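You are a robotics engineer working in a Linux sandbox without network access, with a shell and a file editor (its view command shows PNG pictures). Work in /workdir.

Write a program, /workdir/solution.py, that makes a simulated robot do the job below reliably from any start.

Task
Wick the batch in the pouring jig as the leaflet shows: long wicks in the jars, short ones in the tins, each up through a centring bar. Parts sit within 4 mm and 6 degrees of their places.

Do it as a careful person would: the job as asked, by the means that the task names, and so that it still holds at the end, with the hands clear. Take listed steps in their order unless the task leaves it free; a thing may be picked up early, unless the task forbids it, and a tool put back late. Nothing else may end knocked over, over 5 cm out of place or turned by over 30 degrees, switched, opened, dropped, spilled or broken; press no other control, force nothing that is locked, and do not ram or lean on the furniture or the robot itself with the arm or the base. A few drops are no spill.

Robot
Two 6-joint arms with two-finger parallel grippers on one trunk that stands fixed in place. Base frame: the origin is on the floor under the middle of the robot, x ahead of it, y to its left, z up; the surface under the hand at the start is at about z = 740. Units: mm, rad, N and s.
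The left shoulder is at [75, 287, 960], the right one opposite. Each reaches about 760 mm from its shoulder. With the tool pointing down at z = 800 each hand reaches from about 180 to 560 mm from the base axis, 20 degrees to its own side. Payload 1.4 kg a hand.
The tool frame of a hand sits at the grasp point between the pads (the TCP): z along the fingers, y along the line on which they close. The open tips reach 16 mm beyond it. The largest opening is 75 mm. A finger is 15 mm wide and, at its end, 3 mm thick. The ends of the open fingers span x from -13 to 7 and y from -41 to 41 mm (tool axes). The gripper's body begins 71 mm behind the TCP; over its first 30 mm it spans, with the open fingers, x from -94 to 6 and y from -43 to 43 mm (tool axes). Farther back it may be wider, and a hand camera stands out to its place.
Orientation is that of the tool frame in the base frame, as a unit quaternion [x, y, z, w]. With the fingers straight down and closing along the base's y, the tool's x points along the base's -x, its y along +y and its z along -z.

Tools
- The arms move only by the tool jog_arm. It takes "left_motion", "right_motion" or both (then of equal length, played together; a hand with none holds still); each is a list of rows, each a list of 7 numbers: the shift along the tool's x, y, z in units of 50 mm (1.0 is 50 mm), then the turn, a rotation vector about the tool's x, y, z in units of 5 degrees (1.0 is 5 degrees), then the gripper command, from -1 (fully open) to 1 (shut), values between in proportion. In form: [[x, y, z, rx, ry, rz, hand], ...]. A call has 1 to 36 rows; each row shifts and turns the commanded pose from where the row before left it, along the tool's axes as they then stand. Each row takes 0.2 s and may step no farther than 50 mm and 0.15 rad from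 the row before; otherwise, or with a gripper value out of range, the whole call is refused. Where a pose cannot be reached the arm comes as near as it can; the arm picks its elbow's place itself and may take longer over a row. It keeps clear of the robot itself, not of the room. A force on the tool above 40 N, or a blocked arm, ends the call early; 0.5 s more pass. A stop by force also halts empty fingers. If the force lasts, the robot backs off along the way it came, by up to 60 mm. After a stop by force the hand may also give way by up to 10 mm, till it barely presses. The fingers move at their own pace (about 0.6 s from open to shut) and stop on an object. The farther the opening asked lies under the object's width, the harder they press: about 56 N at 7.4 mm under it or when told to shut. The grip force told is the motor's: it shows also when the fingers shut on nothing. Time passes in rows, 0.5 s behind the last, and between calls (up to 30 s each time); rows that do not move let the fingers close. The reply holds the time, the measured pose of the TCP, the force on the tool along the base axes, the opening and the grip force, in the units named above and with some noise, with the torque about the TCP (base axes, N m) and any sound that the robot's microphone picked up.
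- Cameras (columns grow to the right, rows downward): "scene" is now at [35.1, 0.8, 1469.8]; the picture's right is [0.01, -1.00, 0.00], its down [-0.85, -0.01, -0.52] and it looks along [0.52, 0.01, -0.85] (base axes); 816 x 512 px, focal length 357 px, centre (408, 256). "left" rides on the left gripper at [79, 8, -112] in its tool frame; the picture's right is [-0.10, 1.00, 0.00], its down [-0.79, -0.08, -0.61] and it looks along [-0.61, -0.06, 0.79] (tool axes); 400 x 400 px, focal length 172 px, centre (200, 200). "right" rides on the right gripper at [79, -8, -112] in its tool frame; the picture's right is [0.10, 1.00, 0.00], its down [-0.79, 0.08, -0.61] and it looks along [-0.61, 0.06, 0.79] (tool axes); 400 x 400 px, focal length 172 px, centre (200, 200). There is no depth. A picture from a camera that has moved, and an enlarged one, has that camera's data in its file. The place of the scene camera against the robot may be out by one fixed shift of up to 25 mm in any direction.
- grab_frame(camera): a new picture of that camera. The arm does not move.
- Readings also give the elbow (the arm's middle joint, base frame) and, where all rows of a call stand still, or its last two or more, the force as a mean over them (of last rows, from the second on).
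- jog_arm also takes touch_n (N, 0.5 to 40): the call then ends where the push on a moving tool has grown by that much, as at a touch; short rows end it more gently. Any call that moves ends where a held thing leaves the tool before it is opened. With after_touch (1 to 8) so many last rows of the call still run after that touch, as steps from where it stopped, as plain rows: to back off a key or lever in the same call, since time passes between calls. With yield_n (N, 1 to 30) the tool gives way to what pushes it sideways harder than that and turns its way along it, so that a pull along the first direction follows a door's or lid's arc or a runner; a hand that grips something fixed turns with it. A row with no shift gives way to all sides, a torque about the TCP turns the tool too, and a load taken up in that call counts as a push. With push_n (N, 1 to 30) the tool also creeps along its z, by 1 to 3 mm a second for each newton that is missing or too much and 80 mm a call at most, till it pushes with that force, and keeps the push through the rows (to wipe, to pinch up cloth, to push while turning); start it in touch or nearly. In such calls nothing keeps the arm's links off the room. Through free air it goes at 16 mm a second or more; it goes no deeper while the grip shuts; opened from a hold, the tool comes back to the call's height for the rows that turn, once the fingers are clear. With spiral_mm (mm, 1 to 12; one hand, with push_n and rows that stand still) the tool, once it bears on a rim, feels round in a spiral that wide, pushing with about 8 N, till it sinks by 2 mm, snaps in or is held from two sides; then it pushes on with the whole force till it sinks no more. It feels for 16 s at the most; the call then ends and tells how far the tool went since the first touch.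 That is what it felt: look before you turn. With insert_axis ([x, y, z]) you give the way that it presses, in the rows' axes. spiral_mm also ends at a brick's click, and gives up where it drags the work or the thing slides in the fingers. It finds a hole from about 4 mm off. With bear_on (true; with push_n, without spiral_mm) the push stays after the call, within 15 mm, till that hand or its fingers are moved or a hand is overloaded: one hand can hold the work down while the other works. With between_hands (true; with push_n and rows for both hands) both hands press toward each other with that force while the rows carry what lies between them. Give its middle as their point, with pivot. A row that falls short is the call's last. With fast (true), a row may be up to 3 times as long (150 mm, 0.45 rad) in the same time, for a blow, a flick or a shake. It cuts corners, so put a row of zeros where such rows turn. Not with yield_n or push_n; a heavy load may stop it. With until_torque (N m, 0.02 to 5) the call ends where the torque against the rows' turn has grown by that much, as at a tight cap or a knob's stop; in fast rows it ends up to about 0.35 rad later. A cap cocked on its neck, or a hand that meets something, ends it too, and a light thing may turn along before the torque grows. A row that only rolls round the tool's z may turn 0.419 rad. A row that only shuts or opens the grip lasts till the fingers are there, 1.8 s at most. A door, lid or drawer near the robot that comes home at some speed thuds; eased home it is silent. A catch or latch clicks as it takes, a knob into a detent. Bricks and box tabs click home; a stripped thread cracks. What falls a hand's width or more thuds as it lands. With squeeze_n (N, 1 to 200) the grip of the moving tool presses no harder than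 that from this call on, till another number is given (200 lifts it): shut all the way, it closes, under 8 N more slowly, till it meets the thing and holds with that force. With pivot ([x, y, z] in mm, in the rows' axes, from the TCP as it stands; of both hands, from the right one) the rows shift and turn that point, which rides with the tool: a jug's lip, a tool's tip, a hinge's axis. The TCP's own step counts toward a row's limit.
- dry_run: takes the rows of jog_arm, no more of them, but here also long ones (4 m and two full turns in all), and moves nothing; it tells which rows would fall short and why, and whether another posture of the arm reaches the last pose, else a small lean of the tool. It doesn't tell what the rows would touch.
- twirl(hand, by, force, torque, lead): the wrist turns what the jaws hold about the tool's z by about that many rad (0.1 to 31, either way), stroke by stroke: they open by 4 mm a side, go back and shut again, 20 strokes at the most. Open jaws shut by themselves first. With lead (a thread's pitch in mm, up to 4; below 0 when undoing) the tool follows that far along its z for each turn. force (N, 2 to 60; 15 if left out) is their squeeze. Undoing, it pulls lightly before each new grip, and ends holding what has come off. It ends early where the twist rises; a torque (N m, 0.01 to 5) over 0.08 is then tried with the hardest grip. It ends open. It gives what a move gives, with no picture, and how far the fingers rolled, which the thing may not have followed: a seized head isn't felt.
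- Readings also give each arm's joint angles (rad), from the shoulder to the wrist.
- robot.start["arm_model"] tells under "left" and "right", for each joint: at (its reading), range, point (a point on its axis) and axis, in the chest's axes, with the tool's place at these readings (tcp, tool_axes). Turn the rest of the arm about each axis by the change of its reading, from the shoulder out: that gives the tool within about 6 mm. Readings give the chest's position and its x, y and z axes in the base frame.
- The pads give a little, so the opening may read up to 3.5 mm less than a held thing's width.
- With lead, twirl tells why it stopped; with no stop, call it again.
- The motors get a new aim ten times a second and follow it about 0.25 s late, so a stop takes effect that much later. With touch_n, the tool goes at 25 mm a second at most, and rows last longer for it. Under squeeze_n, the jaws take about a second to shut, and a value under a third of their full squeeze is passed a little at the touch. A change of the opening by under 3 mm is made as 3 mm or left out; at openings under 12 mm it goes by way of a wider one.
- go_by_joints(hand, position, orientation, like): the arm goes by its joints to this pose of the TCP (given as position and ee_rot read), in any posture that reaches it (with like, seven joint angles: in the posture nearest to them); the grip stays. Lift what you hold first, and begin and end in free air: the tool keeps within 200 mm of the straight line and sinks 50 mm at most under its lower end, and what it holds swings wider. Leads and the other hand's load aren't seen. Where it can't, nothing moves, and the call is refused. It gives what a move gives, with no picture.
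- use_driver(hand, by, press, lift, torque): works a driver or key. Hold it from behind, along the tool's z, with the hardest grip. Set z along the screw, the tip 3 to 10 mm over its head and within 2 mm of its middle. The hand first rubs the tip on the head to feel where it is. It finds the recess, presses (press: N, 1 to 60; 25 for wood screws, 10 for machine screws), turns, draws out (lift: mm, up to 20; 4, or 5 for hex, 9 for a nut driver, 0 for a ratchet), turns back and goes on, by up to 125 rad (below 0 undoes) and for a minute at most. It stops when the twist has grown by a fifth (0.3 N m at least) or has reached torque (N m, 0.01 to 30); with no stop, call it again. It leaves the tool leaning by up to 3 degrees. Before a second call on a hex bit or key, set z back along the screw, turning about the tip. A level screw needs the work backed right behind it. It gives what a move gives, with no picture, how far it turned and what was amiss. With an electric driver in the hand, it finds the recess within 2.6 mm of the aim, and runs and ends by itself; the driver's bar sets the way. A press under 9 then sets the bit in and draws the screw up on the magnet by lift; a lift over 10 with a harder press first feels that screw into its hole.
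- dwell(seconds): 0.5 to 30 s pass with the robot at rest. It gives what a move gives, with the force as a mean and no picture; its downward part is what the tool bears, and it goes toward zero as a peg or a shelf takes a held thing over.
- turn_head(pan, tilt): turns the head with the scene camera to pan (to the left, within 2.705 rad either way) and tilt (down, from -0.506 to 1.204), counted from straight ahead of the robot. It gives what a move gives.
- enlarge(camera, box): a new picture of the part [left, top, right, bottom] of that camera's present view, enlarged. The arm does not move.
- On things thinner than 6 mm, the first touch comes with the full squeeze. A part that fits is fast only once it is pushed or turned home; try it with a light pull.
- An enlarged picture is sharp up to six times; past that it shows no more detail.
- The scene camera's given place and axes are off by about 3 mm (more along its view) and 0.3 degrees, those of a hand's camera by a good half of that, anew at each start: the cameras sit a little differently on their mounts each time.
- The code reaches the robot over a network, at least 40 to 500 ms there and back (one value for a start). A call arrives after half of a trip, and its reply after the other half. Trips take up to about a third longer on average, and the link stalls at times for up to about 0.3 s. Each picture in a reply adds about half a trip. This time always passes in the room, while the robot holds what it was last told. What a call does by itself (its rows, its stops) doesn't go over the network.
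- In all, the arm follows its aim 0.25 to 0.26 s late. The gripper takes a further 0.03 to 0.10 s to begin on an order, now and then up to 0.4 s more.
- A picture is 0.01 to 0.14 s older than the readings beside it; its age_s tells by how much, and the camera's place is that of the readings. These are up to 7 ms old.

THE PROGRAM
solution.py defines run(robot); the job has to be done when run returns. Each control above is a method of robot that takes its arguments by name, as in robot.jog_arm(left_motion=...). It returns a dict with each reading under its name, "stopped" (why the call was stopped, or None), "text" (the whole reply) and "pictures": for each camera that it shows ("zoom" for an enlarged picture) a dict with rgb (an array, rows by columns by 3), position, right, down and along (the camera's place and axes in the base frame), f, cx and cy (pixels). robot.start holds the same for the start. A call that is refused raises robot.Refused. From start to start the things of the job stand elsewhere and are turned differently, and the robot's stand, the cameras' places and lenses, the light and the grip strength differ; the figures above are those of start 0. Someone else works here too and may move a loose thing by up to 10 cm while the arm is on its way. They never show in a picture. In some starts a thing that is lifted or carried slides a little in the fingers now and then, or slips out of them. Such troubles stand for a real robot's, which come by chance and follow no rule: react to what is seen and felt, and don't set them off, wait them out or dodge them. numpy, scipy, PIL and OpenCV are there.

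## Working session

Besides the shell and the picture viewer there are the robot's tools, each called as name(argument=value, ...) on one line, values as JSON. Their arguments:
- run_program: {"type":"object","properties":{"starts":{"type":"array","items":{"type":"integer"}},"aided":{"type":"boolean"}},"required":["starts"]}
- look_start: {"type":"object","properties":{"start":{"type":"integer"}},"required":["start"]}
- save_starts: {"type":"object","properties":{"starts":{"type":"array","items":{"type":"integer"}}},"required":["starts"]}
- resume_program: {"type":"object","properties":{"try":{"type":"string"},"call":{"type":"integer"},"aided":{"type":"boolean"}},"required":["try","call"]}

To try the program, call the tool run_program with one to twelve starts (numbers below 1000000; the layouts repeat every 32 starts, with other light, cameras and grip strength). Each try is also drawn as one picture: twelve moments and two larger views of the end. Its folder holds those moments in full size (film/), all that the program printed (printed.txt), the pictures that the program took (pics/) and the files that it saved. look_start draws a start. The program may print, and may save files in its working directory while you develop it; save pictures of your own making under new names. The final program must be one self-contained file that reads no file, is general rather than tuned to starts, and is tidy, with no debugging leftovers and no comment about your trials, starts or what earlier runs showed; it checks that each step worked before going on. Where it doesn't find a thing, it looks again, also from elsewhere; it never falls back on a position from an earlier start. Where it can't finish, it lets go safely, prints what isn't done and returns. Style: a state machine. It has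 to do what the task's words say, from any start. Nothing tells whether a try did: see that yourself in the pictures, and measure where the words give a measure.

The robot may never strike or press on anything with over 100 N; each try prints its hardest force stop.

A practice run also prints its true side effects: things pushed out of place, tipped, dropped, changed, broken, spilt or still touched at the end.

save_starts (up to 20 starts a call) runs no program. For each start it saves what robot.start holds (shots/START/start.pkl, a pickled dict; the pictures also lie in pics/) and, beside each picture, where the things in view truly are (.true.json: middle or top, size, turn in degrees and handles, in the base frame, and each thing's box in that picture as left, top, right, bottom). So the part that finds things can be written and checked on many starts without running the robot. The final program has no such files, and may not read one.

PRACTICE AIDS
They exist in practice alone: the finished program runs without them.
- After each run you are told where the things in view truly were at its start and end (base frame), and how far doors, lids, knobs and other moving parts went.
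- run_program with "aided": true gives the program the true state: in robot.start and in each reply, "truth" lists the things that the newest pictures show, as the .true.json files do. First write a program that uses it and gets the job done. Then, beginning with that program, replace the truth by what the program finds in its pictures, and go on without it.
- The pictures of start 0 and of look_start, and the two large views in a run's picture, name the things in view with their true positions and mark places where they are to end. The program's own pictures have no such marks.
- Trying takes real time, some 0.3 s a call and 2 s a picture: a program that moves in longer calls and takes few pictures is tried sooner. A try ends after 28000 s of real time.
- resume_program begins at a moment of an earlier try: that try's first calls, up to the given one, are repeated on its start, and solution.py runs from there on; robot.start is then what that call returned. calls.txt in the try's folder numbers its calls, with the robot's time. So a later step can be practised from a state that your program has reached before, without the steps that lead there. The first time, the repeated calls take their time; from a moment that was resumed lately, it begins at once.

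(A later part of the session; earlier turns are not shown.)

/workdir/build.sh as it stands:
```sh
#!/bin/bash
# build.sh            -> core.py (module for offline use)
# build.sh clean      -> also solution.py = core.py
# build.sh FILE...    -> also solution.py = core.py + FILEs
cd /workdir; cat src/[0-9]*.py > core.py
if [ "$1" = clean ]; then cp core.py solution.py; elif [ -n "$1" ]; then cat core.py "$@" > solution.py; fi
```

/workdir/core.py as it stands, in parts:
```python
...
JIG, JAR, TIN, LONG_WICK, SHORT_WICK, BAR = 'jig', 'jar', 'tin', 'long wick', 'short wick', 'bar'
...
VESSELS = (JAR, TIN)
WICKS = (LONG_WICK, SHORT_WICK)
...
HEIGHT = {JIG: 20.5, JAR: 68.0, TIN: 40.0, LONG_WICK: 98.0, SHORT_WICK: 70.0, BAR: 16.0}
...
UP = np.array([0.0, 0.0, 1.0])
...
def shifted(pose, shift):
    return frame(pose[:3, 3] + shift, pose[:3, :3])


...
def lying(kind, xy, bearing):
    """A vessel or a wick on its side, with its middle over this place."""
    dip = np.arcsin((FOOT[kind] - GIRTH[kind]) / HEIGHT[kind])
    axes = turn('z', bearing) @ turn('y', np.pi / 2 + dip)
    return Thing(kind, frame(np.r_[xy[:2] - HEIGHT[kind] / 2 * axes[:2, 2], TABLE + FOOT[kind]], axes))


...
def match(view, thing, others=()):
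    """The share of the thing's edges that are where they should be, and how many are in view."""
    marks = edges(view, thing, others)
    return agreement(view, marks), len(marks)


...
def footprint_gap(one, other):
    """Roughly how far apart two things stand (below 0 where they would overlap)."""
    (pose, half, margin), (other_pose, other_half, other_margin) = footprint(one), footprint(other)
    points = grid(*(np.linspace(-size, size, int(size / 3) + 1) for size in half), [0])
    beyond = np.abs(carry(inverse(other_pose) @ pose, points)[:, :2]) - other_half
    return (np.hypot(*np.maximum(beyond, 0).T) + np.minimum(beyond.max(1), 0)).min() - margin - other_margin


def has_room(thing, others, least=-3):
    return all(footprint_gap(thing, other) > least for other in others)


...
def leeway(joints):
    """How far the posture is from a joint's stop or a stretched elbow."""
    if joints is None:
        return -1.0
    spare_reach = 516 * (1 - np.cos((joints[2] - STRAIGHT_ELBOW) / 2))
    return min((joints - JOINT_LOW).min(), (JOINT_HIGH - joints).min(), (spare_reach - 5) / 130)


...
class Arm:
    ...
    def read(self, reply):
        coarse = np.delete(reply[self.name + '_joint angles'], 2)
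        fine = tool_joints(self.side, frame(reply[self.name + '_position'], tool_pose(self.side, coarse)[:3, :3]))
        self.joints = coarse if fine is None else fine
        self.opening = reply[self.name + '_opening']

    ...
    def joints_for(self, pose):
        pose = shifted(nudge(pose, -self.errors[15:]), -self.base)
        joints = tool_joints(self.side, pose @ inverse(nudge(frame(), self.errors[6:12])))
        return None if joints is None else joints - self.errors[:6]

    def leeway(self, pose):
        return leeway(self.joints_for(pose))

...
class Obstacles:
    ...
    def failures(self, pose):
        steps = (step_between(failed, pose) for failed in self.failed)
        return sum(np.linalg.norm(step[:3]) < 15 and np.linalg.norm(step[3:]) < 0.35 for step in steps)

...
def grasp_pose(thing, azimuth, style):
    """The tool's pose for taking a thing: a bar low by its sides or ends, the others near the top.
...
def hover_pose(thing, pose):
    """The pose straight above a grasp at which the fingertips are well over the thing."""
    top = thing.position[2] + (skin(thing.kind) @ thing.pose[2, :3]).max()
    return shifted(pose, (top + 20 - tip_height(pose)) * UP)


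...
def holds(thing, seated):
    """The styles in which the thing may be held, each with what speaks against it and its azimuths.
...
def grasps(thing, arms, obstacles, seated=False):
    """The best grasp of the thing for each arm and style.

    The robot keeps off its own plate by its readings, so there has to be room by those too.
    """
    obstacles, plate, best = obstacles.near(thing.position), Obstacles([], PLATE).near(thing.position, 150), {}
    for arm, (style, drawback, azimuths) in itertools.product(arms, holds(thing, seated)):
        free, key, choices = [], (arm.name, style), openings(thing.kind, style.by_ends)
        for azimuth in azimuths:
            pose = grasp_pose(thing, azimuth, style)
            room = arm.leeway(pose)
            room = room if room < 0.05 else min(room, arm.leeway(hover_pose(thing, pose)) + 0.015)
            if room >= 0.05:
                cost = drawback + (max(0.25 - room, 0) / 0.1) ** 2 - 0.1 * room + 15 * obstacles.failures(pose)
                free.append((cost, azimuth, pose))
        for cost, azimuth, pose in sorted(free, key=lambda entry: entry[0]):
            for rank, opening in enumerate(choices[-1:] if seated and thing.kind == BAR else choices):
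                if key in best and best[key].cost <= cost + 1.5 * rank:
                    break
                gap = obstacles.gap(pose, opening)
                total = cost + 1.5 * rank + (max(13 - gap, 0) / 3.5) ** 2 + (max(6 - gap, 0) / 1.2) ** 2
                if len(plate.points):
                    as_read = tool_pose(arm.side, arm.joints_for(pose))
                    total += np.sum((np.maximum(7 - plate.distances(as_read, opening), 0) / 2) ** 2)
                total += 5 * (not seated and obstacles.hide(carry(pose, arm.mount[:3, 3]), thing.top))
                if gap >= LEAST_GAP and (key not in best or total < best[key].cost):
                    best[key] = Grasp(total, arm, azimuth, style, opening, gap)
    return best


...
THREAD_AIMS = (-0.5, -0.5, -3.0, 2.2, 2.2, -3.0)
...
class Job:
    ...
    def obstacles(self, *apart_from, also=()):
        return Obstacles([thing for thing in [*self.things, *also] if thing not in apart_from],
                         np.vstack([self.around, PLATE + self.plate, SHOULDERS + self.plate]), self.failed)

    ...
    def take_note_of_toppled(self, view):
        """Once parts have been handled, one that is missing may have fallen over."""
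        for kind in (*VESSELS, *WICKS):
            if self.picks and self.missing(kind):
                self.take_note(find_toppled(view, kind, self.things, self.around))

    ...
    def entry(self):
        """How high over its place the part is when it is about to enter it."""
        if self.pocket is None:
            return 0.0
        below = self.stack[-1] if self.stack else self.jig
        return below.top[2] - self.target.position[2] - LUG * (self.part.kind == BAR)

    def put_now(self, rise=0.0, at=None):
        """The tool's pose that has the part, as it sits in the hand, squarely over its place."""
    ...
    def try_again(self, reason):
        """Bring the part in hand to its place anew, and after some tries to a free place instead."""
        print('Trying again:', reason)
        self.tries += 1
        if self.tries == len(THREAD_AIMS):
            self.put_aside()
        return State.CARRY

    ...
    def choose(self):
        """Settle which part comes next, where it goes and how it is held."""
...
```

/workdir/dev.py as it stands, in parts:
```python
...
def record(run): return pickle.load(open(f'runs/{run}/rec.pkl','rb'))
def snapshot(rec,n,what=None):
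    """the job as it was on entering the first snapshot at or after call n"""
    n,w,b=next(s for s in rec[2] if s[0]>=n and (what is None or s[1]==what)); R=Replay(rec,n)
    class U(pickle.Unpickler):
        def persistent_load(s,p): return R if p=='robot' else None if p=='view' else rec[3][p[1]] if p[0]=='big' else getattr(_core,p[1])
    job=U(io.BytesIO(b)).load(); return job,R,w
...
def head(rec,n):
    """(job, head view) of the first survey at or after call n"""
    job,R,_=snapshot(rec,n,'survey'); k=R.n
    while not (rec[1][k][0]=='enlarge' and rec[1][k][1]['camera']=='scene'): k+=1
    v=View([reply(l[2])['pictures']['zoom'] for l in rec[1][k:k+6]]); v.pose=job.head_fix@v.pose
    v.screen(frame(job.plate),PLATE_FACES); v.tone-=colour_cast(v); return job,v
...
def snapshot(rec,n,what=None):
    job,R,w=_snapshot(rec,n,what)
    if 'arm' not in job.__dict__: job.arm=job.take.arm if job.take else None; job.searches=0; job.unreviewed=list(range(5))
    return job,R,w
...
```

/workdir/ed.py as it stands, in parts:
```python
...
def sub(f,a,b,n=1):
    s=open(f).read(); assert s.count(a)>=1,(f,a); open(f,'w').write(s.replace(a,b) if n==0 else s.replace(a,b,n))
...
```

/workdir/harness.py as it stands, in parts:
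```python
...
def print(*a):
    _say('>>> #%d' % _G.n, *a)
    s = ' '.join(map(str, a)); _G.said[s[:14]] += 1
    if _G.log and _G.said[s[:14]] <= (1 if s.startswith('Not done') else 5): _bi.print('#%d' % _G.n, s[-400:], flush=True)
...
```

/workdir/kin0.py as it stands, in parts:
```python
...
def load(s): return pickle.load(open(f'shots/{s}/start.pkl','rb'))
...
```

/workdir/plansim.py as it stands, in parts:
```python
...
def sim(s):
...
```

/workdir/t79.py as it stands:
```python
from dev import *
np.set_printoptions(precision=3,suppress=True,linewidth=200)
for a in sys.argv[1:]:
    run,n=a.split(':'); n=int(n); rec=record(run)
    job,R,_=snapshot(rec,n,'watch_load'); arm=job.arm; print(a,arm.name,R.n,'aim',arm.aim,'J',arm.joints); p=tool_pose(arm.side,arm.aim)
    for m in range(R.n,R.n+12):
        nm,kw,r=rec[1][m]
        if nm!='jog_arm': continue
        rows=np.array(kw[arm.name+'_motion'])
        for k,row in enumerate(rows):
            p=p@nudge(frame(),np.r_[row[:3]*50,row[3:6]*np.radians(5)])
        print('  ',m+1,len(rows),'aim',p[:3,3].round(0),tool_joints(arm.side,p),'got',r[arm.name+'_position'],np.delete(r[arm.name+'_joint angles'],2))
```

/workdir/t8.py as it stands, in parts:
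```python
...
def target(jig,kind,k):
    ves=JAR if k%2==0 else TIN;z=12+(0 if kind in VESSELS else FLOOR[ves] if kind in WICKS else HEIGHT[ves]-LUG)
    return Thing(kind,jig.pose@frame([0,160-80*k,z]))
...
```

```bash
cd /workdir && export OMP_NUM_THREADS=1 OPENBLAS_NUM_THREADS=1; awk '/#3[89][0-9] |#4[0-3][0-9] /' runs/028_start202/log.txt | cut -c1-190 | head -50; python3 - <<'E'
import pickle,numpy as np
np.set_printoptions(precision=2,suppress=True)
for r in pickle.load(open('t83.pkl','rb')):
    if not r[5]: print(r[0][5:],*r[1:])
E
```

```text
  #382 part True s=0.88 loc [-1.   1.8  0.2  0.2  0.1  0.3] |  true-est [1.5 1.9 0. ] tilt 0/0.0
  #385 settle True n=3 from [ 1.2 -0.4  1.8] to [-0.6  1.2  0.6 -0.1 -0.2  0.6]
  #389 load True s=0.67 loc [ 0.2 -0.2 -0.4 -0.2 -0.1 -0. ] | hold [-23.    1.8  90.8] axis [ 14.   -1.1 -55.6] open 1.6 true-est [1.1 1.5 0.3] tilt 0/1.7
  #393 load True s=0.96 loc [-0.7 -2.  -3.7 -0.1 -0.5 -0.2] | hold [-23.2   0.4  90.8] axis [ 14.2  -0.3 -55.5] open 1.6 true-est [-0.6 -0.7  0.5] tilt 9/8.6
  #394 glide [22.6 22.  -7.5  3.6 -3.6  0.1] F [-0.6  0.2 -1.4]
>>> #394 Trying again: the long wick is not over its place
  #397 load True s=1.0 loc [-2.7  0.6 -0.2 -0.1  0.6  0.2] | hold [-23.7   0.3  90.7] axis [ 14.4  -0.3 -55.5] open 1.6 true-est [-0.6 -0.2  0.1] tilt 6/6.3
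  #401 load True s=1.0 loc [ 0.4  0.5  0.2  0.2 -0.5 -0. ] | hold [-23.7   0.5  90.6] axis [ 14.4  -0.4 -55.5] open 1.6 true-est [-0.5 -0.3  0.4] tilt 9/9.1
  #402 glide [30.6 30.6  6.4  5.7 -5.6 -0.2] F [-4.  -2.2 -2.6]
>>> #402 Trying again: the long wick is not over its place
  #405 load True s=0.96 loc [-0.9  0.6  1.7 -0.2  0.4 -0.2] | hold [-23.4   0.2  90.7] axis [ 14.2  -0.3 -55.5] open 1.6 true-est [-1.  -1.  -0.1] tilt 13/12.9
  #408 load True s=0.96 loc [ 2.2  1.8  0.7  0.6 -0.8  0. ] | hold [-23.4   0.1  90.7] axis [ 14.2  -0.2 -55.5] open 1.6 true-est [-1.2 -1.8 -1.8] tilt 8/8.4
  #409 glide [17.6 19.3  4.2  3.4 -3.3 -0.2] F [1.8 0.9 0.7]
>>> #409 Trying again: the long wick is not over its place
  #412 load True s=0.96 loc [-1.6 -1.6  0.2 -0.7  0.7 -0.1] | hold [-23.4   0.2  90.7] axis [ 14.2  -0.3 -55.5] open 1.6 true-est [-1.4 -2.  -2.4] tilt 14/13.1
  #416 load True s=1.0 loc [ 0.3  0.9 -2.5  0.3 -0.3  0.2] | hold [-23.7   0.4  90.7] axis [ 14.4  -0.3 -55.5] open 1.6 true-est [-0.4 -1.4 -0.1] tilt 10/10.0
  #417 glide [ 8.1  6.4 -1.2  1.4 -1.1 -0.5] F [-4.  -3.  -1.5]
  #419 load True s=0.96 loc [-0.   0.1  1.  -0.1 -0.1  0.1] | hold [-23.6   0.3  90.7] axis [ 14.4  -0.3 -55.5] open 1.6 true-est [-0.1 -1.1  0.7] tilt 2/1.8
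  #421 settle False n=2 from [8.3 6.2 3.7] to [ 7.9 10.1 14.2  2.3 -2.1  0.4]
>>> #421 Trying again: the long wick is not over its place
  #424 load True s=0.96 loc [-1.3 -1.  -2.1 -0.1  0.1 -0.1] | hold [-23.5   0.3  90.7] axis [ 14.3  -0.3 -55.5] open 1.6 true-est [-1.1 -2.  -0. ] tilt 15/14.8
  #427 load True s=0.96 loc [ 1.7  1.3  0.6  1.1 -1.1  0. ] | hold [-23.6   0.3  90.7] axis [ 14.4  -0.3 -55.5] open 1.6 true-est [-1.6 -0.3  1.8] tilt 10/11.1
  #428 glide [27.4 30.7  7.8  5.9 -5.6  0. ] F [-4.8 -4.4 -3.3]
>>> #428 Trying again: the long wick is not over its place
  #431 load True s=1.0 loc [-1.2 -0.2  1.1 -0.7  0.8  0.1] | hold [-23.7   0.3  90.7] axis [ 14.4  -0.3 -55.5] open 1.6 true-est [-2.2 -2.3 -2.1] tilt 6/6.9
  #435 load True s=0.96 loc [ 0.2  0.5 -0.6 -0.1 -0.1  0. ] | hold [-23.5   0.2  90.7] axis [ 14.3  -0.3 -55.5] open 1.6 true-est [ 0.2 -0.7 -0.4] tilt 5/4.6
  #436 glide [13.2  9.7  1.2  1.9 -2.2 -0.4] F [-4.5 -4.1 -1.7]
>>> #436 Trying again: the long wick is not over its place
  #439 load True s=0.96 loc [-1.8 -0.9 -1.9 -0.1  0.1 -0. ] | hold [-23.3   0.2  90.7] axis [ 14.2  -0.3 -55.5] open 1.7 true-est [-0.5 -1.3 -0.5] tilt 12/11.8
020_start65 659 bar True 24 False 15 [-1.1  -0.02  1.61  1.4   1.57  0.  ]
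020_start73 352 jar True 0 False 12 [0.5  0.59 1.67 0.81 1.53 1.2 ]
020_start75 409 long wick True 0 False 19 [ 1.72  0.45  1.39  1.38  1.71 -0.78]
021_start93 342 long wick False 0 False 12 [ 0.22 -0.13  2.41  0.86  1.55 -0.03]
021_start93 378 long wick False 0 False 15 [0.11 0.03 2.36 0.83 1.56 0.37]
024_start109 226 jar False 132 False 12 [ 0.43  1.1   1.02  0.78  0.83 -1.26]
024_start109 267 jar False 132 False 14 [0.38 1.18 0.93 0.94 1.14 1.76]
024_start109 308 jar False 132 False 14 [ 0.43  1.12  0.97  0.83  0.83 -1.26]
024_start109 351 jar False 132 False 15 [0.37 1.18 0.95 0.92 1.12 1.76]
024_start109 397 jar False 132 False 14 [ 0.43  1.1   1.02  0.8   0.82 -1.27]
024_start109 443 jar False 132 False 14 [0.37 1.18 0.93 0.93 1.13 1.76]
024_start109 485 jar False 132 False 13 [ 0.44  1.11  0.99  0.81  0.84 -1.27]
024_start109 529 jar False 132 False 14 [0.37 1.17 0.95 0.91 1.12 1.75]
024_start109 569 jar False 132 False 13 [ 0.43  1.1   1.    0.8   0.83 -1.26]
024_start109 613 jar False 132 False 15 [0.37 1.17 0.95 0.92 1.13 1.76]
024_start109 653 jar False 132 False 15 [ 0.43  1.13  0.96  0.84  0.82 -1.25]
024_start113 895 bar True 0 False 14 [-0.74  0.36  2.08  0.97  1.41  0.22]
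024_start113 925 bar True 0 False 14 [-0.74  0.52  2.15  0.9   1.41  0.21]
024_start113 958 bar True 0 False 17 [-0.74  0.73  0.79  1.31  1.42  0.21]
024_start113 991 bar True 0 False 17 [-0.74  0.82  0.82  1.39  1.42  0.22]
024_start113 1024 bar True 0 False 17 [ 0.1   1.1   0.53  1.42  1.8  -0.44]
024_start113 1057 bar True 0 False 17 [-0.74  0.85  0.83  1.29  1.41  0.22]
024_start113 1090 bar True 0 False 17 [ 0.09  0.86  1.02  1.16  1.8  -0.44]
024_start113 1122 bar True 0 False 16 [-0.76  0.81  0.44  1.42  1.41  0.21]
024_start113 1155 bar True 0 False 17 [ 0.07  0.89  0.81  1.2   1.8  -0.42]
026_start123 388 long wick True 0 False 3 [ 0.45  0.39  1.87  0.82  1.55 -1.63]
026_start123 416 long wick True 0 False 14 [ 0.49  0.32  1.99  0.78  1.6  -1.63]
028_start202 421 long wick True 0 False 2 [-1.1  -0.01  1.59  1.4   1.57  0.  ]
028_start215 117 tin True 44 False 12 [0.96 1.28 0.65 0.39 1.88 0.28]
028_start215 128 tin True 44 False 1 [0.95 1.37 0.42 0.45 1.87 0.28]
028_start215 140 tin True 44 False 3 [0.96 1.32 0.48 0.45 1.87 0.29]
028_start215 154 tin True 44 False 4 [0.96 1.32 0.49 0.47 1.87 0.28]
028_start215 165 tin True 44 False 2 [0.96 1.34 0.45 0.48 1.88 0.29]
028_start215 183 tin True 44 False 8 [0.96 1.3  0.55 0.43 1.88 0.29]
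```

```bash
cd /workdir && for s in 213 214 204; do echo == $s; awk '/CHOOSE bar/{p=1} p' runs/028_start$s/log.txt | grep -E "CHOOSE|check|>>>" | cut -c1-200; done
```

```text
== 213
#414 t=585 CHOOSE bar at [ 314.8 -237.4] -> 3 right tilt 0 az -29/-0 open 40 gap 15/23
  #452 check True s=0.93 loc [-0.2 -0.1 -0.6 -0.1 -0.1 -0. ] | off [-1.1 -0.9  0.1  0.3 -0.1 -0.4] top [-1.1 -1.   0.1] true-est [ 0.1 -0.1  0.4] tilt 0/0.3 yaw 0.4
#452 t=633 CHOOSE bar at [323.9  10. ] -> 1 right tilt 0 az 155/-0 open 40 gap 21/23
  #493 check True s=0.94 loc [-0.4  0.2 -1.1 -0.  -0.2 -0. ] | off [-0.5 -0.9  0.2  0.3 -0.1 -0.3] top [-0.5 -0.9  0.2] true-est [ 0.5 -0.1  0.3] tilt 0/0.3 yaw 0.3
#493 t=685 CHOOSE bar at [ 589.  -395.7] -> 4 right tilt 16 az 0/-0 open 40 gap 16/39
  #531 check True s=0.95 loc [-0.2  0.2 -0.4  0.   0.1  0. ] | off [-0.8 -0.4 -0.4  0.2  0.5  0.1] top [-0.6 -0.5 -0.4] true-est [-0.3  0.4  0.9] tilt 0/0.5 yaw -0.1
#531 t=732 CHOOSE bar at [425.9 121.8] -> 0 left tilt 16 az -2/-0 open 40 gap 6/38
  #586 check True s=0.99 loc [-0.7 -0.7 -0.6 -0.   0.1 -0.2] | off [-2.3 -0.6  1.1  4.4  1.6 -1.2] top [-1.8 -1.8  1. ] true-est [ 1.  -0.8 -0.5] tilt 0/4.7 yaw -0.8
  #589 check True s=1.0 loc [ 0.2 -0.7 -0.   0.3 -0.4 -0.1] | off [-1.4 -1.9 -0.5  0.4 -0.3 -2.4] top [-1.5 -2.  -0.5] true-est [ 0.4 -0.1  1. ] tilt 0/0.5 yaw 0.4
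#589 t=806 CHOOSE bar at [629.7 137.9] -> 2 left tilt 32 az 0/-90 ENDS SLIDE open 75 gap 24/16
  #652 check True s=0.99 loc [ 0.4  0.3 -1.   0.2 -0.2  0.1] | off [ 0.4  1.3 -0.8 -0.   0.1 -0.2] top [ 0.4  1.3 -0.8] true-est [0.6 1.7 1.3] tilt 0/0.1 yaw 0.2
>>> #659 END t=911 real 994 cpu 135
== 214
#458 t=714 CHOOSE bar at [300.4 349.3] -> 1 left tilt 0 az -44/0 open 40 gap 22/22
  #496 check True s=0.96 loc [-0.6 -0.9 -0.4 -0.1 -0.1 -0.1] | off [-0.5 -0.5  0.2  0.2 -0.  -0.2] top [-0.5 -0.5  0.2] true-est [ 0.5 -0.5  0.3] tilt 0/0.2 yaw 0.2
#496 t=766 CHOOSE bar at [316.4   1.1] -> 3 right tilt 8 az 36/0 open 40 gap 13/22
  #535 check True s=1.0 loc [ 0.5 -0.5 -1.  -0.2 -0.  -0.2] | off [-0.3 -1.9 -0.1  0.5  0.1 -0.2] top [-0.2 -2.1 -0.1] true-est [0.3 0.  0.6] tilt 0/0.5 yaw 0.2
#535 t=825 CHOOSE bar at [ 305.2 -152.1] -> 4 right tilt 0 az -49/0 open 40 gap 28/38
  #579 check True s=0.88 loc [-0.1  1.1 -0.8 -0.  -0.1  0.1] | off [-0.9 -0.5  0.4 -0.5  0.   0.2] top [-0.9 -0.4  0.4] true-est [-0.1  0.4  0.1] tilt 0/0.5 yaw 0.8
#579 t=885 CHOOSE bar at [279.9 276.8] -> 0 left tilt 0 az -8/0 open 40 gap 18/38
  #619 check True s=0.88 loc [-0.1 -0.4 -0.4  0.  -0.2 -0. ] | off [-0.8  0.6  0.5 -0.2 -0.   0.2] top [-0.8  0.6  0.5] true-est [ 0.8  0.4 -0. ] tilt 0/0.2 yaw -0.2
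#619 t=942 CHOOSE bar at [352.  113.3] -> 2 left tilt 32 az -14/0 open 40 gap 15/38
  #675 check True s=0.96 loc [-1.1 -0.1 -0.1 -0.1 -0.  -0.2] | off [-0.8 -2.   0.1  0.8 -0.  -0.4] top [-0.8 -2.2  0.1] true-est [-0.2 -0.9  0.4] tilt 0/0.8 yaw -0.6
>>> #682 END t=1020 real 1025 cpu 121
== 204
#440 t=662 CHOOSE bar at [ 309.9 -283.7] -> 3 right tilt 0 az -76/-0 open 40 gap 28/23
>>> #464 Trying again: the bar did not go over the wick
  #489 check True s=0.96 loc [ 0.1 -0.  -0.7 -0.  -0.   0.1] | off [-1.4 -0.5  0.1  0.1 -0.1 -0.3] top [-1.4 -0.5  0.1] true-est [0.4 0.5 0.4] tilt 0/0.2 yaw 0.3
#489 t=727 CHOOSE bar at [271.2  78.1] -> 1 left tilt 8 az -94/-0 open 40 gap 19/23
  #530 check True s=1.0 loc [-0.7 -0.5 -1.1  0.1 -0.  -0.1] | off [ 0.3 -0.5  0.1  0.1  0.2 -0.6] top [ 0.4 -0.5  0.1] true-est [ 0.7 -0.5  0.4] tilt 0/0.2 yaw 0.6
#530 t=790 CHOOSE bar at [341.8  23.4] -> 4 right tilt 0 az 157/-0 open 40 gap 16/39
  #573 check True s=0.98 loc [-0.1  0.5 -0.5  0.1 -0.   0.1] | off [-1.3  0.2  0.4  0.  -0.1  0.3] top [-1.3  0.1  0.4] true-est [ 0.3 -0.1  0.1] tilt 0/0.1 yaw -0.3
#573 t=864 CHOOSE bar at [294.1 -77.4] -> 2 right tilt 8 az -20/-0 open 40 gap 8/38
  #612 check True s=0.93 loc [-0.4 -0.6 -0.6 -0.1 -0.  -0.1] | off [-0.2 -1.9  0.5 -0.3  0.1 -0.9] top [-0.2 -1.9  0.5] true-est [ 0.2 -0.1  0. ] tilt 0/0.3 yaw 0.9
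#612 t=915 CHOOSE bar at [586.6 102.9] -> 0 left tilt 32 az -19/-0 open 40 gap 19/38
  #654 check True s=1.0 loc [-0.5  0.3 -0.5 -0.1  0.1 -0.2] | off [-0.2 -0.4 -0.   0.   0.6 -0.4] top [-0.  -0.4 -0. ] true-est [ 0.1 -0.6  0.5] tilt 0/0.6 yaw 0.4
  #665 check True s=0.87 loc [ 0.9 -1.4  0.2  0.2 -0.1 -0.1] | off [-0.4 -2.1  0.6 -0.1 -0.3 -1.1] top [-0.5 -2.1  0.6] true-est [ 0.5  0.1 -0.1] tilt 0/0.3 yaw 1.1
>>> #666 END t=996 real 1022 cpu 122
```

```bash
cd /workdir && export OMP_NUM_THREADS=1 OPENBLAS_NUM_THREADS=1; sed -i 's/tilt (\\d+)/tilt (-?\\d+)/' t83.py; python3 t83.py | grep True; grep -E "CHOOSE long" runs/028_start202/log.txt; python3 t79.py 028_start202:391 028_start202:399;  cat > t84.py <<'E'
# true end offsets of the parts, from the last truth that shows each seat
import glob,pickle,sys,numpy as np,collections,re
np.set_printoptions(precision=1,suppress=True,linewidth=200)
out=[]
for d in sorted(glob.glob('runs/02[1-8]_*')):
    try: L=open(d+'/log.txt').read().split('\n')
    except Exception: continue
    kind=None;last=None
    for l in L+['#0 t=0 CHOOSE x at [] -> 9 left']:
        m=re.match(r'#(\d+) t=\d+ CHOOSE (.*?) at .* -> (.*?) (left|right)',l)
        if m:
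            if last: out.append(last)
            kind,tgt,last,ch=m[2],m[3],None,l
        m=re.match(r'  #(\d+) check True .* off \[(.*?)\] top \[(.*?)\] true-est \[(.*?)\] tilt (\d+)/',l)
        if m and len(tgt)==1:
            off,top,te=(np.array(m[k].split(),float) for k in (2,3,4)); est=(off[:3]+top)/2
            last=(d[5:],int(m[1]),kind,tgt,est,est+te,ch[-50:])
        if 'sits badly' in l: last=None
for kind in ('tin','jar','short wick','long wick','bar'):
    S=[o for o in out if o[2]==kind]; r=np.array([np.linalg.norm(o[5]) for o in S]); e=np.array([o[5]-o[4] for o in S])
    print(kind,len(S),np.histogram(r,[0,1,1.5,2,2.5,3,3.5,4,99])[0],'true sd',np.array([o[5] for o in S]).std(0),'est err sd',e.std(0))
    for o in S:
        if np.linalg.norm(o[5])>2.9: print('    ',*o)
E
python3 t84.py
```

```text
True 0 0.5 4 fail 4 mean n 2.5 n>=8 0
True 0.5 0.55 1 fail 1 mean n 8.0 n>=8 1
True 0.55 0.6 6 fail 1 mean n 3.3 n>=8 1
True 0.6 0.65 3 fail 0 mean n 1.0 n>=8 0
True 0.65 0.7 12 fail 1 mean n 4.2 n>=8 2
True 0.7 0.75 6 fail 0 mean n 6.5 n>=8 2
True 0.75 0.8 7 fail 0 mean n 3.1 n>=8 0
True 0.8 0.9 33 fail 0 mean n 4.1 n>=8 4
True 0.9 1.0 100 fail 0 mean n 4.0 n>=8 10
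True 1.0 1.3 621 fail 0 mean n 3.6 n>=8 35
True 1.3 1.8 1058 fail 2 mean n 3.3 n>=8 37
True 1.8 3.2 362 fail 2 mean n 3.8 n>=8 17
#285 t=417 CHOOSE long wick at [ 417.9 -140.3] -> 4 right tilt 0 az -60/-60 open 30 gap 55/9
#326 t=478 CHOOSE long wick at [ 305.6 -129.6] -> 0 left tilt 0 az -165/60 open 30 gap 44/9
#369 t=551 CHOOSE long wick at [ 562.6 -156.7] -> 2 right tilt -12 az 135/-60 open 30 gap 70/9
#457 t=683 CHOOSE long wick at [ 312.6 -166.5] -> 2 left tilt -12 az -180/30 open 30 gap 46/9
028_start202:391 right 391 aim [0.787 1.024 0.476 1.512 1.328 1.866] J [0.785 1.046 0.452 1.375 1.333 1.86 ]
   394 8 aim [379. 131. 925.] [0.779 1.08  0.476 1.493 1.318 1.85 ] got [397.3, 150.0, 928.1] [0.78  1.086 0.478 1.37  1.321 1.854]
   395 6 aim [390. 139. 959.] [0.776 1.02  0.478 1.434 1.318 1.846] got [396.6, 147.1, 952.1] [0.778 1.031 0.49  1.381 1.323 1.854]
   398 5 aim [380. 128. 946.] [0.774 1.055 0.445 1.523 1.318 1.846] got [400.8, 150.4, 959.7] [0.777 1.028 0.475 1.365 1.321 1.845]
   402 8 aim [384. 132. 930.] [0.774 1.087 0.445 1.501 1.316 1.866] got [403.9, 153.9, 942.0] [0.777 1.073 0.454 1.356 1.319 1.861]
   403 7 aim [398. 145. 978.] [0.772 1.013 0.431 1.421 1.316 1.852] got [406.7, 155.1, 983.7] [0.777 1.005 0.445 1.347 1.321 1.854]
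028_start202:399 right 399 aim [0.774 1.055 0.445 1.523 1.318 1.846] J [0.777 1.035 0.461 1.372 1.321 1.846]
   402 8 aim [384. 132. 930.] [0.774 1.087 0.445 1.501 1.316 1.866] got [403.9, 153.9, 942.0] [0.777 1.073 0.454 1.356 1.319 1.861]
   403 7 aim [398. 145. 978.] [0.772 1.013 0.431 1.421 1.316 1.852] got [406.7, 155.1, 983.7] [0.777 1.005 0.445 1.347 1.321 1.854]
   406 6 aim [373. 114. 983.] [0.767 0.928 0.532 1.534 1.335 1.838] got [388.9, 133.1, 985.9] [0.773 0.93  0.543 1.415 1.332 1.843]
   409 11 aim [377. 132. 927.] [0.785 1.062 0.504 1.478 1.32  1.862] got [392.9, 144.0, 936.6] [0.78  1.049 0.51  1.388 1.325 1.859]
   410 6 aim [387. 135. 971.] [0.775 1.014 0.438 1.483 1.32  1.85 ] got [408.3, 155.6, 982.9] [0.775 1.012 0.433 1.349 1.325 1.854]
tin 73 [18 47  3  0  0  0  0  5] true sd [13.7  9.4  0.1] est err sd [13.7  9.4  0.4]
     024_start113 62 tin 3 [-0.1 -0.7 -0.2] [ 41.5 -11.3   0.5] 241. ] -> 3 left tilt 32 az 30/15 open 74 gap 13/6
     024_start113 93 tin 1 [0.2 0.  1.3] [-71.9 -56.9   0.5] ] -> 1 left tilt -12 az -135/-105 open 74 gap 14/6
     026_start113 76 tin 1 [0.9 0.2 1.1] [-70.9 -56.3   0.5] ] -> 1 left tilt -12 az -135/-105 open 74 gap 14/6
     026_start113 109 tin 3 [ 0.1  0.5 -0.1] [41.8 -9.8  0.5] 13.5] -> 3 left tilt 32 az -15/15 open 74 gap 12/6
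     028_start215 203 tin 1 [ 2.4 -5.1  0. ] [ 3.1 -3.7  0. ] -92.1] -> 1 right tilt 44 az 0/30 open 74 gap 15/6
jar 101 [ 7 80  7  0  0  0  0  6] true sd [16.6  8.1  2. ] est err sd [16.6  8.1  2. ]
     024_start113 121 jar 0 [0.2 0.2 0.5] [-62.1 -43.8 -12.5]  198.2] -> 0 left tilt 0 az 60/0 open 74 gap 43/15
     024_start113 180 jar 2 [-0.2 -0.2 -0.4] [-14.9 -34.2   0.5] 22.5] -> 2 left tilt 0 az 105/90 open 74 gap 18/17
     024_start113 223 jar 4 [-0.6  0.2 -0.2] [97.7 12.7  0.5] 26.5] -> 4 left tilt 24 az 0/-15 open 74 gap 23/33
     026_start113 137 jar 0 [-0.1 -0.1  0.1] [-61.9 -44.  -12.5] 198.3] -> 0 left tilt 0 az 60/45 open 74 gap 43/13
     026_start113 236 jar 4 [ 0.  -0.7  0.1] [98.5 11.8  0.5] ] -> 4 left tilt -38 az -45/-120 open 74 gap 14/12
     026_start113 267 jar 2 [-0.3 -0.2 -0.3] [-14.9 -34.3   0.5] 87. ] -> 2 left tilt 0 az 120/90 open 74 gap 40/17
     026_start123 138 jar 4 [ 0.2 -0.2  0.3] [18.9 14.1  8.5] .3] -> 4 right tilt 0 az 135/105 open 74 gap 20/34
short wick 62 [24 31  1  2  0  0  0  4] true sd [14.8 10.2  0.2] est err sd [14.8 10.2  1. ]
     024_start113 260 short wick 3 [ 0.6 -0.2  0.5] [ 42.4 -10.6   0.3] 354.7] -> 3 left tilt 0 az -15/90 open 30 gap 13/9
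     024_start113 298 short wick 1 [ 0.8 -0.8  0.7] [-70.2 -57.6   0.3] 98.6] -> 1 left tilt 0 az 120/15 open 30 gap 49/11
     026_start113 307 short wick 3 [ 0.6 -0.2  1.5] [ 42.3 -10.8   0.3] 354.7] -> 3 left tilt 0 az -15/90 open 30 gap 13/9
     026_start113 341 short wick 1 [ 0.6  0.2 -0.3] [-70.9 -56.5   0.3] 8.6] -> 1 left tilt 0 az 120/-15 open 30 gap 49/10
long wick 92 [53 32  0  1  0  0  0  3] true sd [23.8 12.9  0. ] est err sd [23.9 12.8  0.7]
     024_start113 475 long wick 2 [ 0.2  0.2 -0.1] [-15.2 -32.8   0.3] 99.6] -> 2 left tilt 0 az -105/-90 open 30 gap 9/9
     024_start113 545 long wick 0 [0.3 0.8 0.6] [-128.4  -79.5    0.3] 6 104.2] -> 0 left tilt 0 az 60/0 open 30 gap 75/9
     024_start113 673 long wick 4 [ 0.5  0.3 -0.2] [99.  13.5  0.3] . ] -> 4 left tilt -12 az 120/105 open 30 gap 59/9
     026_start113 598 long wick 2 [0.8 0.2 0.6] [-15.  -33.4   0.3] 99.5] -> 2 left tilt 0 az -60/-75 open 30 gap 11/9
     026_start113 670 long wick 0 [ 0.4 -1.2  1.5] [-127.   -82.2    0.3] 204.3] -> 0 left tilt 0 az 75/-75 open 30 gap 21/9
     026_start113 749 long wick 4 [-0.6 -0.5  0. ] [97.2 12.5  0.3] 5.3] -> 4 left tilt -12 az 60/105 open 30 gap 44/9
bar 151 [38 69 16 15  0  4  0  7] true sd [17.8 13.4  2.3] est err sd [17.8 13.2  2.3]
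     024_start113 712 bar 1 [-1.1 -0.8  0.1] [-71.8 -59.    0.5] 7.3] -> 1 left tilt 0 az -110/45 open 40 gap 26/24
     024_start113 754 bar 3 [-0.6 -0.5 -0.4] [ 41.2 -11.6   0.5] 276.5] -> 3 left tilt 8 az 58/45 open 40 gap 14/23
     024_start113 796 bar 2 [-1.2 -0.2  0.2] [-16.3 -34.9   0.5] 2.6] -> 2 left tilt -12 az 55/45 open 40 gap 19/38
     024_start113 873 bar 0 [ 0.1 -0.5 -0. ] [-127.6  -81.1    0.5] 109.5] -> 0 left tilt 0 az 31/45 open 40 gap 19/38
     026_start113 785 bar 1 [ 0.9 -1.1  0.3] [-69.  -57.8   0.5] 7.6] -> 1 left tilt 0 az -110/45 open 40 gap 26/22
     026_start113 824 bar 3 [-0.   0.  -0.1] [ 42.  -10.    0.5] 276.6] -> 3 left tilt 8 az 58/45 open 40 gap 14/23
     026_start113 865 bar 2 [-0.7 -0.1  0.8] [-15.2 -34.5   0.5] 2.6] -> 2 left tilt -12 az 55/45 open 40 gap 19/38
     026_start113 940 bar 0 [-0.9 -0.5  0.4] [-128.9  -80.8    0.5] 105.5] -> 0 left tilt 0 az 31/45 open 40 gap 21/39
     026_start113 1016 bar 4 [-0.7  0.3  0.1] [ 41.5  69.5 -27.5] 0. ] -> 4 left tilt 32 az -60/45 open 40 gap 14/38
     026_start125 1366 bar 1 [ 2.6 -0.5  0. ] [ 2.9 -1.3  0. ]   232.1] -> 1 left tilt 0 az 1/0 open 40 gap 16/23
     026_start125 1681 bar 1 [ 1.9 -0.3  0. ] [ 2.9 -1.3  0. ]  232.9] -> 1 left tilt 0 az -1/0 open 40 gap 14/23
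     028_start213 652 bar 2 [ 0.4  1.3 -0.8] [1.  3.  0.5] left tilt 32 az 0/-90 ENDS SLIDE open 75 gap 24/16
     028_start214 675 bar 2 [-0.8 -2.1  0.1] [-1.  -3.   0.5] 13.3] -> 2 left tilt 32 az -14/0 open 40 gap 15/38
```

```bash
cd /workdir && export OMP_NUM_THREADS=1 OPENBLAS_NUM_THREADS=1; cat ed.py; grep -n "has_room" src/*.py; sed -n 1,60p src/20_vision.py; (time python3 -c "
import plansim
print(plansim.sim(23)); print(plansim.sim(10))") 2>&1 | tail -6
```

```text
V='src/20_vision.py'; G='src/10_geometry.py'; F='src/30_find.py'; A='src/40_arm.py'; P='src/50_plan.py'; J='src/60_job.py'; H='harness.py'
def sub(f,a,b,n=1):
    s=open(f).read(); assert s.count(a)>=1,(f,a); open(f,'w').write(s.replace(a,b) if n==0 else s.replace(a,b,n))
def between(f,a,b,new):
    """replace from the start of a up to (not including) b"""
    s=open(f).read(); i=s.index(a); j=s.index(b,i+1) if b else len(s); open(f,'w').write(s[:i]+new+s[j:])
src/30_find.py:142:def has_room(thing, others, least=-3):
src/30_find.py:307:            if (view.sharp(thing.top[None])[0] and has_room(thing, others, -8)
src/30_find.py:314:            if (has_room(thing, others) and sighted(view, thing, others) and right_colour(view, thing, others)
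src/30_find.py:328:    possible = (thing for thing in guesses if view.sharp(thing.middle[None])[0] and has_room(thing, known, -8))
src/60_job.py:113:            if self.missing(part.kind) > 0 and has_room(part, self.things):
# --------------------------------------------------------------------------------------
# Pictures, and edge models fitted to them
# --------------------------------------------------------------------------------------

STEP, YELLOW, RIDGE = range(3)
BAR_HUE = np.array([-0.35, 0.9, -0.42])
FAINT = 0.06


class View:
    """A picture and enlarged parts of it, pasted into one."""

    def __init__(self, pictures):
        pictures = sorted(pictures, key=lambda picture: picture['f'])
        sharpest = pictures[-1]
        axes = np.stack([sharpest[name] for name in ('right', 'down', 'along')], 1)
        self.pose = frame(sharpest['position'], Rotation.from_matrix(axes).as_matrix())
        self.f = sharpest['f']
        boxes = np.array([np.r_[-p['cx'], -p['cy'], np.array(p['rgb'].shape[1::-1]) - (p['cx'], p['cy'])]
                          * self.f / p['f'] for p in pictures])
        self.centre = -boxes[:, :2].min(0)
        size = tuple((boxes[:, 2:].max(0) + self.centre).astype(int))
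        rgb = np.zeros((size[1], size[0], 3), np.uint8)
        self.grain = np.zeros(size[::-1], np.float32)
        for picture, box in zip(pictures, boxes + np.tile(self.centre, 2)):
            scale = self.f / picture['f']
            warp = np.c_[scale * np.eye(2), box[:2] + scale / 2 - 0.5]
            cv2.warpAffine(np.ascontiguousarray(picture['rgb'], np.uint8), warp, size, rgb,
                           cv2.INTER_CUBIC, cv2.BORDER_TRANSPARENT)
            left, top, right, bottom = np.round(box + scale * np.array([3, 3, -3, -3])).astype(int)
            self.grain[top:bottom, left:right] = scale
        self.tone = cv2.GaussianBlur(np.log(rgb.astype(np.float32) + 12), (0, 0), 0.7)
        self.screens = []

    @property
    def eye(self):
        return self.pose[:3, 3]

    def depth(self, points):
        return (points - self.eye) @ self.pose[:3, 2]

    def project(self, points):
        local = (points - self.eye) @ self.pose[:3, :3]
        return self.centre + self.f * local[..., :2] / np.maximum(local[..., 2:], 1.0)

    def sample(self, pixels, image=None):
        image = self.tone if image is None else image
        flat = pixels.reshape(-1, 2)
        padded = np.zeros((len(flat) // 1024 + 1, 1024, 2), np.float32)
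        padded.reshape(-1, 2)[:len(flat)] = np.clip(flat - 0.5, -9, 9999)
        found = cv2.remap(image, padded, None, cv2.INTER_LINEAR, borderMode=cv2.BORDER_REPLICATE)
        return found.reshape(-1, *image.shape[2:])[:len(flat)].reshape(*pixels.shape[:-1], *image.shape[2:])

    def sharp(self, points):
        """Which points lie in the most enlarged part of the picture."""
        return (self.depth(points) > 30) & (np.abs(self.sample(self.project(points), self.grain) - 1) < 0.1)

    def screen(self, pose, planes):
        """Note a convex piece of the robot that stands in the view."""
        self.screens.append((inverse(self.pose) @ pose, planes))
23 T3t44g13/6 T1t44g8/6 J0 J2t32 J4t32 S1 S3t-12 L2t-12 L4t-12 L> L0 B1 B3t16 B0t16 B4t24 B2t24 | 41s max 8
10 T1g17/6 T3t24g36/5 J2 J0 J4 S1 S3 L4 L0 L2t24 B3 B1t24 B4 B0t-12 B2Es | 33s max 4

real	1m14.241s
user	1m14.055s
sys	0m0.059s
```

```bash
cd /workdir && export OMP_NUM_THREADS=1 OPENBLAS_NUM_THREADS=1; cp core.py core_v26.py; python3 - <<'E'
from ed import *
sub(F,'''def has_room(thing, others, least=-3):
    return all(footprint_gap(thing, other) > least for other in others)
''','''def has_room(thing, others, least=-3):
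    """Whether the thing can be where it is. A vessel on its side may bulge over a low neighbour."""
    def bulge(one):
        return 9 * (one.toppled and one.kind in VESSELS)

    return all(footprint_gap(thing, other) + max(bulge(thing), bulge(other)) > least for other in others)
''')
sub(P,'''            room = room if room < 0.05 else min(room, arm.leeway(hover_pose(thing, pose)) + 0.015)
            if room >= 0.05:
                cost = drawback + (max(0.25 - room, 0) / 0.1) ** 2 - 0.1 * room + 15 * obstacles.failures(pose)
                free.append((cost, azimuth, pose))
''','''            room = room if room < 0.05 else min(room, arm.leeway(shifted(hover_pose(thing, pose), rise)) + 0.015)
            if room >= 0.05:
                strain = (max(0.25 - room, 0) / 0.1) ** 2 + seated * (max(0.14 - room, 0) / 0.025) ** 2 - 0.1 * room
                free.append((drawback + strain + 15 * obstacles.failures(pose), azimuth, pose))
''')
sub(P,'''    for arm, (style, drawback, azimuths) in itertools.product(arms, holds(thing, seated)):
''','''    rise = (seated and thing.kind in WICKS) * (HEIGHT[thing.kind] - 60) * UP
    for arm, (style, drawback, azimuths) in itertools.product(arms, holds(thing, seated)):
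''')
sub(P,'''    The robot keeps off its own plate by its readings, so there has to be room by those too.
''','''    A stretched arm is unsteady, so seating asks for more spare reach, also where a wick enters its vessel.
    The robot keeps off its own plate by its readings, so there has to be room by those too.
''')
sub(J,'''        """Bring the part in hand to its place anew, and after some tries to a free place instead."""
        print('Trying again:', reason)
        self.tries += 1
        if self.tries == len(THREAD_AIMS):
''','''        """Bring the part in hand to its place anew; after some tries, or if that is too far, to a free place."""
        print('Trying again:', reason)
        self.tries += 1
        too_far = self.pocket is not None and self.arm.leeway(self.put_now(self.entry())) < 0.04
        if self.tries == len(THREAD_AIMS) or too_far:
''')
E
grep -n "^HEIGHT\|^FOOT\|^GIRTH\|^SEAT\|^LUG\|DISC_RADIUS =\|^HALF" -A1 src/*.py | head -30; ./build.sh; awk 'length>120' src/*.py; (timeout 560 python3 -c "
import plansim
for s in (23,10,0,1,2,3,4,5,6,7,8,9): print(plansim.sim(s),flush=True)") 2>&1 | tail -14
```

```text
src/10_geometry.py:31:HEIGHT = {JIG: 20.5, JAR: 68.0, TIN: 40.0, LONG_WICK: 98.0, SHORT_WICK: 70.0, BAR: 16.0}
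src/10_geometry.py:32:HALF = {JIG: (45.0, 205.0), BAR: (35.0, 10.0)}
src/10_geometry.py-33-PITCH, POCKET_RADIUS, POCKET_MOUTH = 80.0, 27.6, 29.5
--
src/10_geometry.py:35:FOOT = {JAR: VESSEL_RADIUS, TIN: VESSEL_RADIUS, LONG_WICK: DISC_RADIUS, SHORT_WICK: DISC_RADIUS}
src/10_geometry.py:36:GIRTH = {JAR: VESSEL_RADIUS, TIN: VESSEL_RADIUS, LONG_WICK: STEM_RADIUS, SHORT_WICK: STEM_RADIUS}
src/10_geometry.py:37:SEAT, FLOOR, LUG = 12.5, 5.2, 6.0
src/10_geometry.py-38-PLATE_EDGE, PLATE_TOP = 164.5, 850.0
--
src/60_job.py:10:SEAT_AIMS = 1.1 * np.array([[0, 0, 0], [1, 0, 0], [-1, 0, 0], [0, 1, 0], [0, -1, 0]])
src/60_job.py-11-MOST_PICKS, MOST_SETBACKS, MOST_SEARCHES = 40, 12, 60
23 T3t44g13/6 T1t44g8/6 J0 J2t32 J4t32 S1 S3t-12 L2t-12 L4t-12 L> L0 B1 B3t16 B0t16 B4t24 B2t24 | 45s max 7
10 T1g17/6 T3t24g36/5 J2 J0 J4 S3 S1 L4 L0 L>t24 L2 B3 B1t24 B4 B0t-12 B2Es | 45s max 6
 0 J>t44 T3g10/6 T1t44g14/6 J4 J0 J2t24 S1 S>t38 S3 L4 L0t-12 L2t32 B1 B3t24 B0t24 B4t38 B2t32Es | 56s max 17
 1 T3g13/6 T1t24g18/5 J0 J4 J2t-12 S1 S3t32 L4 L2 L>t16 L0 B3 B1 B2t24 B4g6/38 B0t-32Es | 73s max 23
 2 B>t16Esg4/16 T1g14/6 T3g27/6 J2 J0 J4t24 S3 S1t24 L4 L2 L> L0 B3t16 B1t24 B0 B4 B2t38 | 45s max 14
 3 T1t32g21/6 T3t32g25/6 J0 J2 J4t16 S1 S3 L4 L0t24 L>t16 L2 B1 B3 B2 B4t32 B0t-24Es | 46s max 17
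 4 T3g40/6 T1g15/6 J0 J2 J4t24 S1 S3 L4 L0 L2 B1t16 B3t16 B>t-12s B2 B4g4/38 B>t-12s B0 | 83s max 20
 5 T3t-12g13/5 T1t32g12/6 J0 J2 J4t16 S3 S1t24 L0 L4 L2t-12 B1 B3 B4t16 B2t24 B0t16 | 36s max 4
 6 T3t32g15/6 T1t24g14/5 J2 J0 J4 S1 S3 L4t-12 L2t24 L0t24 B1 B3 B2t16 B0t24 B4t38 | 32s max 4
 7 T3g21/6 T1g16/6 J2 J0 J4t24 S3 S1 L4 L2t-12 L> L0 B1 B3 B0 B4 B2 | 41s max 6
 8 B>t24 T3g13/6 T1t24g24/5 J2 J0 J4t32 S1 S3 L4 L0 L2t24 B1 B3 B4 B2t24 B0 | 34s max 12
```

```bash
cd /workdir && export OMP_NUM_THREADS=1 OPENBLAS_NUM_THREADS=1; cat > t85.py <<'E'
from dev import *
def show(job,s):
    t,p=job.take,job.put; a=t.arm
    print('  ->',s,job.part.kind,job.part.position,job.pocket,job.target.position,a.name,'tilt',np.degrees(t.style.tilt).round(),t.style[1:],'gaps',round(t.gap,1),round(p.gap,1),'cost',round(t.cost,1),round(p.cost,1),'J',a.joints_for(grasp_pose(job.part,t.azimuth,t.style)),a.joints_for(grasp_pose(job.target,p.azimuth,p.style)))
for run,n in (('028_start215',84),('028_start202',369),('028_start200',60)):
    rec=record(run); job,R,_=snapshot(rec,n,'choose'); print(run,R.n); show(job,job.choose())
rec=record('028_start215'); job,v=head(rec,361)
job.take_note_of_toppled(v); print([(p.kind,p.middle,p.toppled) for p in job.loose if p.kind==JAR])
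for flip in (0,1):
    import copy
    p=next(p for p in job.loose if p.kind==JAR); p.pose=lying(JAR,p.middle,p.bearing+np.pi*flip).pose; print('bearing',np.degrees(p.bearing))
    t0=time.time(); s=job.choose(); show(job,s); print(time.time()-t0)
E
python3 t85.py; grep -E "CHOOSE tin|>>>" runs/028_start200/log.txt | head
```

```text
028_start215 84
  -> State.APPROACH tin [667.27 -92.07 740.  ] None [311.93  40.51 740.  ] right tilt 38.0 (False, 0) gaps 13.4 12.7 cost 2.7 2.1 J [0.37 1.16 0.94 0.25 1.65 0.05] [ 0.89  0.5   2.18 -0.22  1.18 -0.6 ]
028_start202 369
  -> State.APPROACH long wick [ 562.65 -156.72  740.  ] 2 [378.98 110.06 757.7 ] right tilt 24.0 (False, 0) gaps 70.0 8.8 cost 0.8 6.1 J [0.31 0.84 1.23 0.59 1.58 0.06] [ 0.93  0.84  1.16  0.66  1.51 -0.08]
028_start200 76
  -> State.APPROACH tin [540.69  45.63 740.  ] 1 [431.55 163.28 752.5 ] left tilt 24.0 (False, 0) gaps 23.3 4.9 cost 0.8 6.8 J [0.51 1.06 1.06 0.58 1.57 0.05] [0.44 0.59 1.87 0.41 1.92 0.98]
[('jar', array([604.82, 361.43, 767.  ]), np.True_)]
bearing 131.21966045018542
  -> State.APPROACH jar [627.22 335.86 767.  ] 4 [491.17 -38.88 752.5 ] left tilt 56.0 (False, 0) gaps 12.3 20.2 cost 9.1 4.6 J [-0.36  1.06  1.32  0.56  1.05  1.96] [ 0.65  0.73  1.85 -0.39  1.48 -0.11]
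6.527147531509399
bearing -48.78033954981457
  -> State.APPROACH jar [582.42 387.   767.  ] None [327.36 358.53 767.  ] left tilt -114.0 (False, 14) gaps 17.6 12.5 cost 3.6 0.8 J [-0.32  1.06  1.23  0.71  1.22  1.97] [ 0.15  0.5   2.35  0.38  2.01 -1.44]
6.356743097305298
#42 t=62 CHOOSE tin at [ 250.  -165.7] -> 3 right tilt 0 az -30/135 open 74 gap 13/6
#76 t=110 CHOOSE tin at [540.7  45.6] -> 1 left tilt 24 az -30/30 open 74 gap 23/5
>>> #629 END t=892 real 930 cpu 122
```

```bash
cd /workdir && ./build.sh harness.py && cp -r src src_v27 && python3 -c "import ast;ast.parse(open('solution.py').read())"
```

```text
(no output)
```

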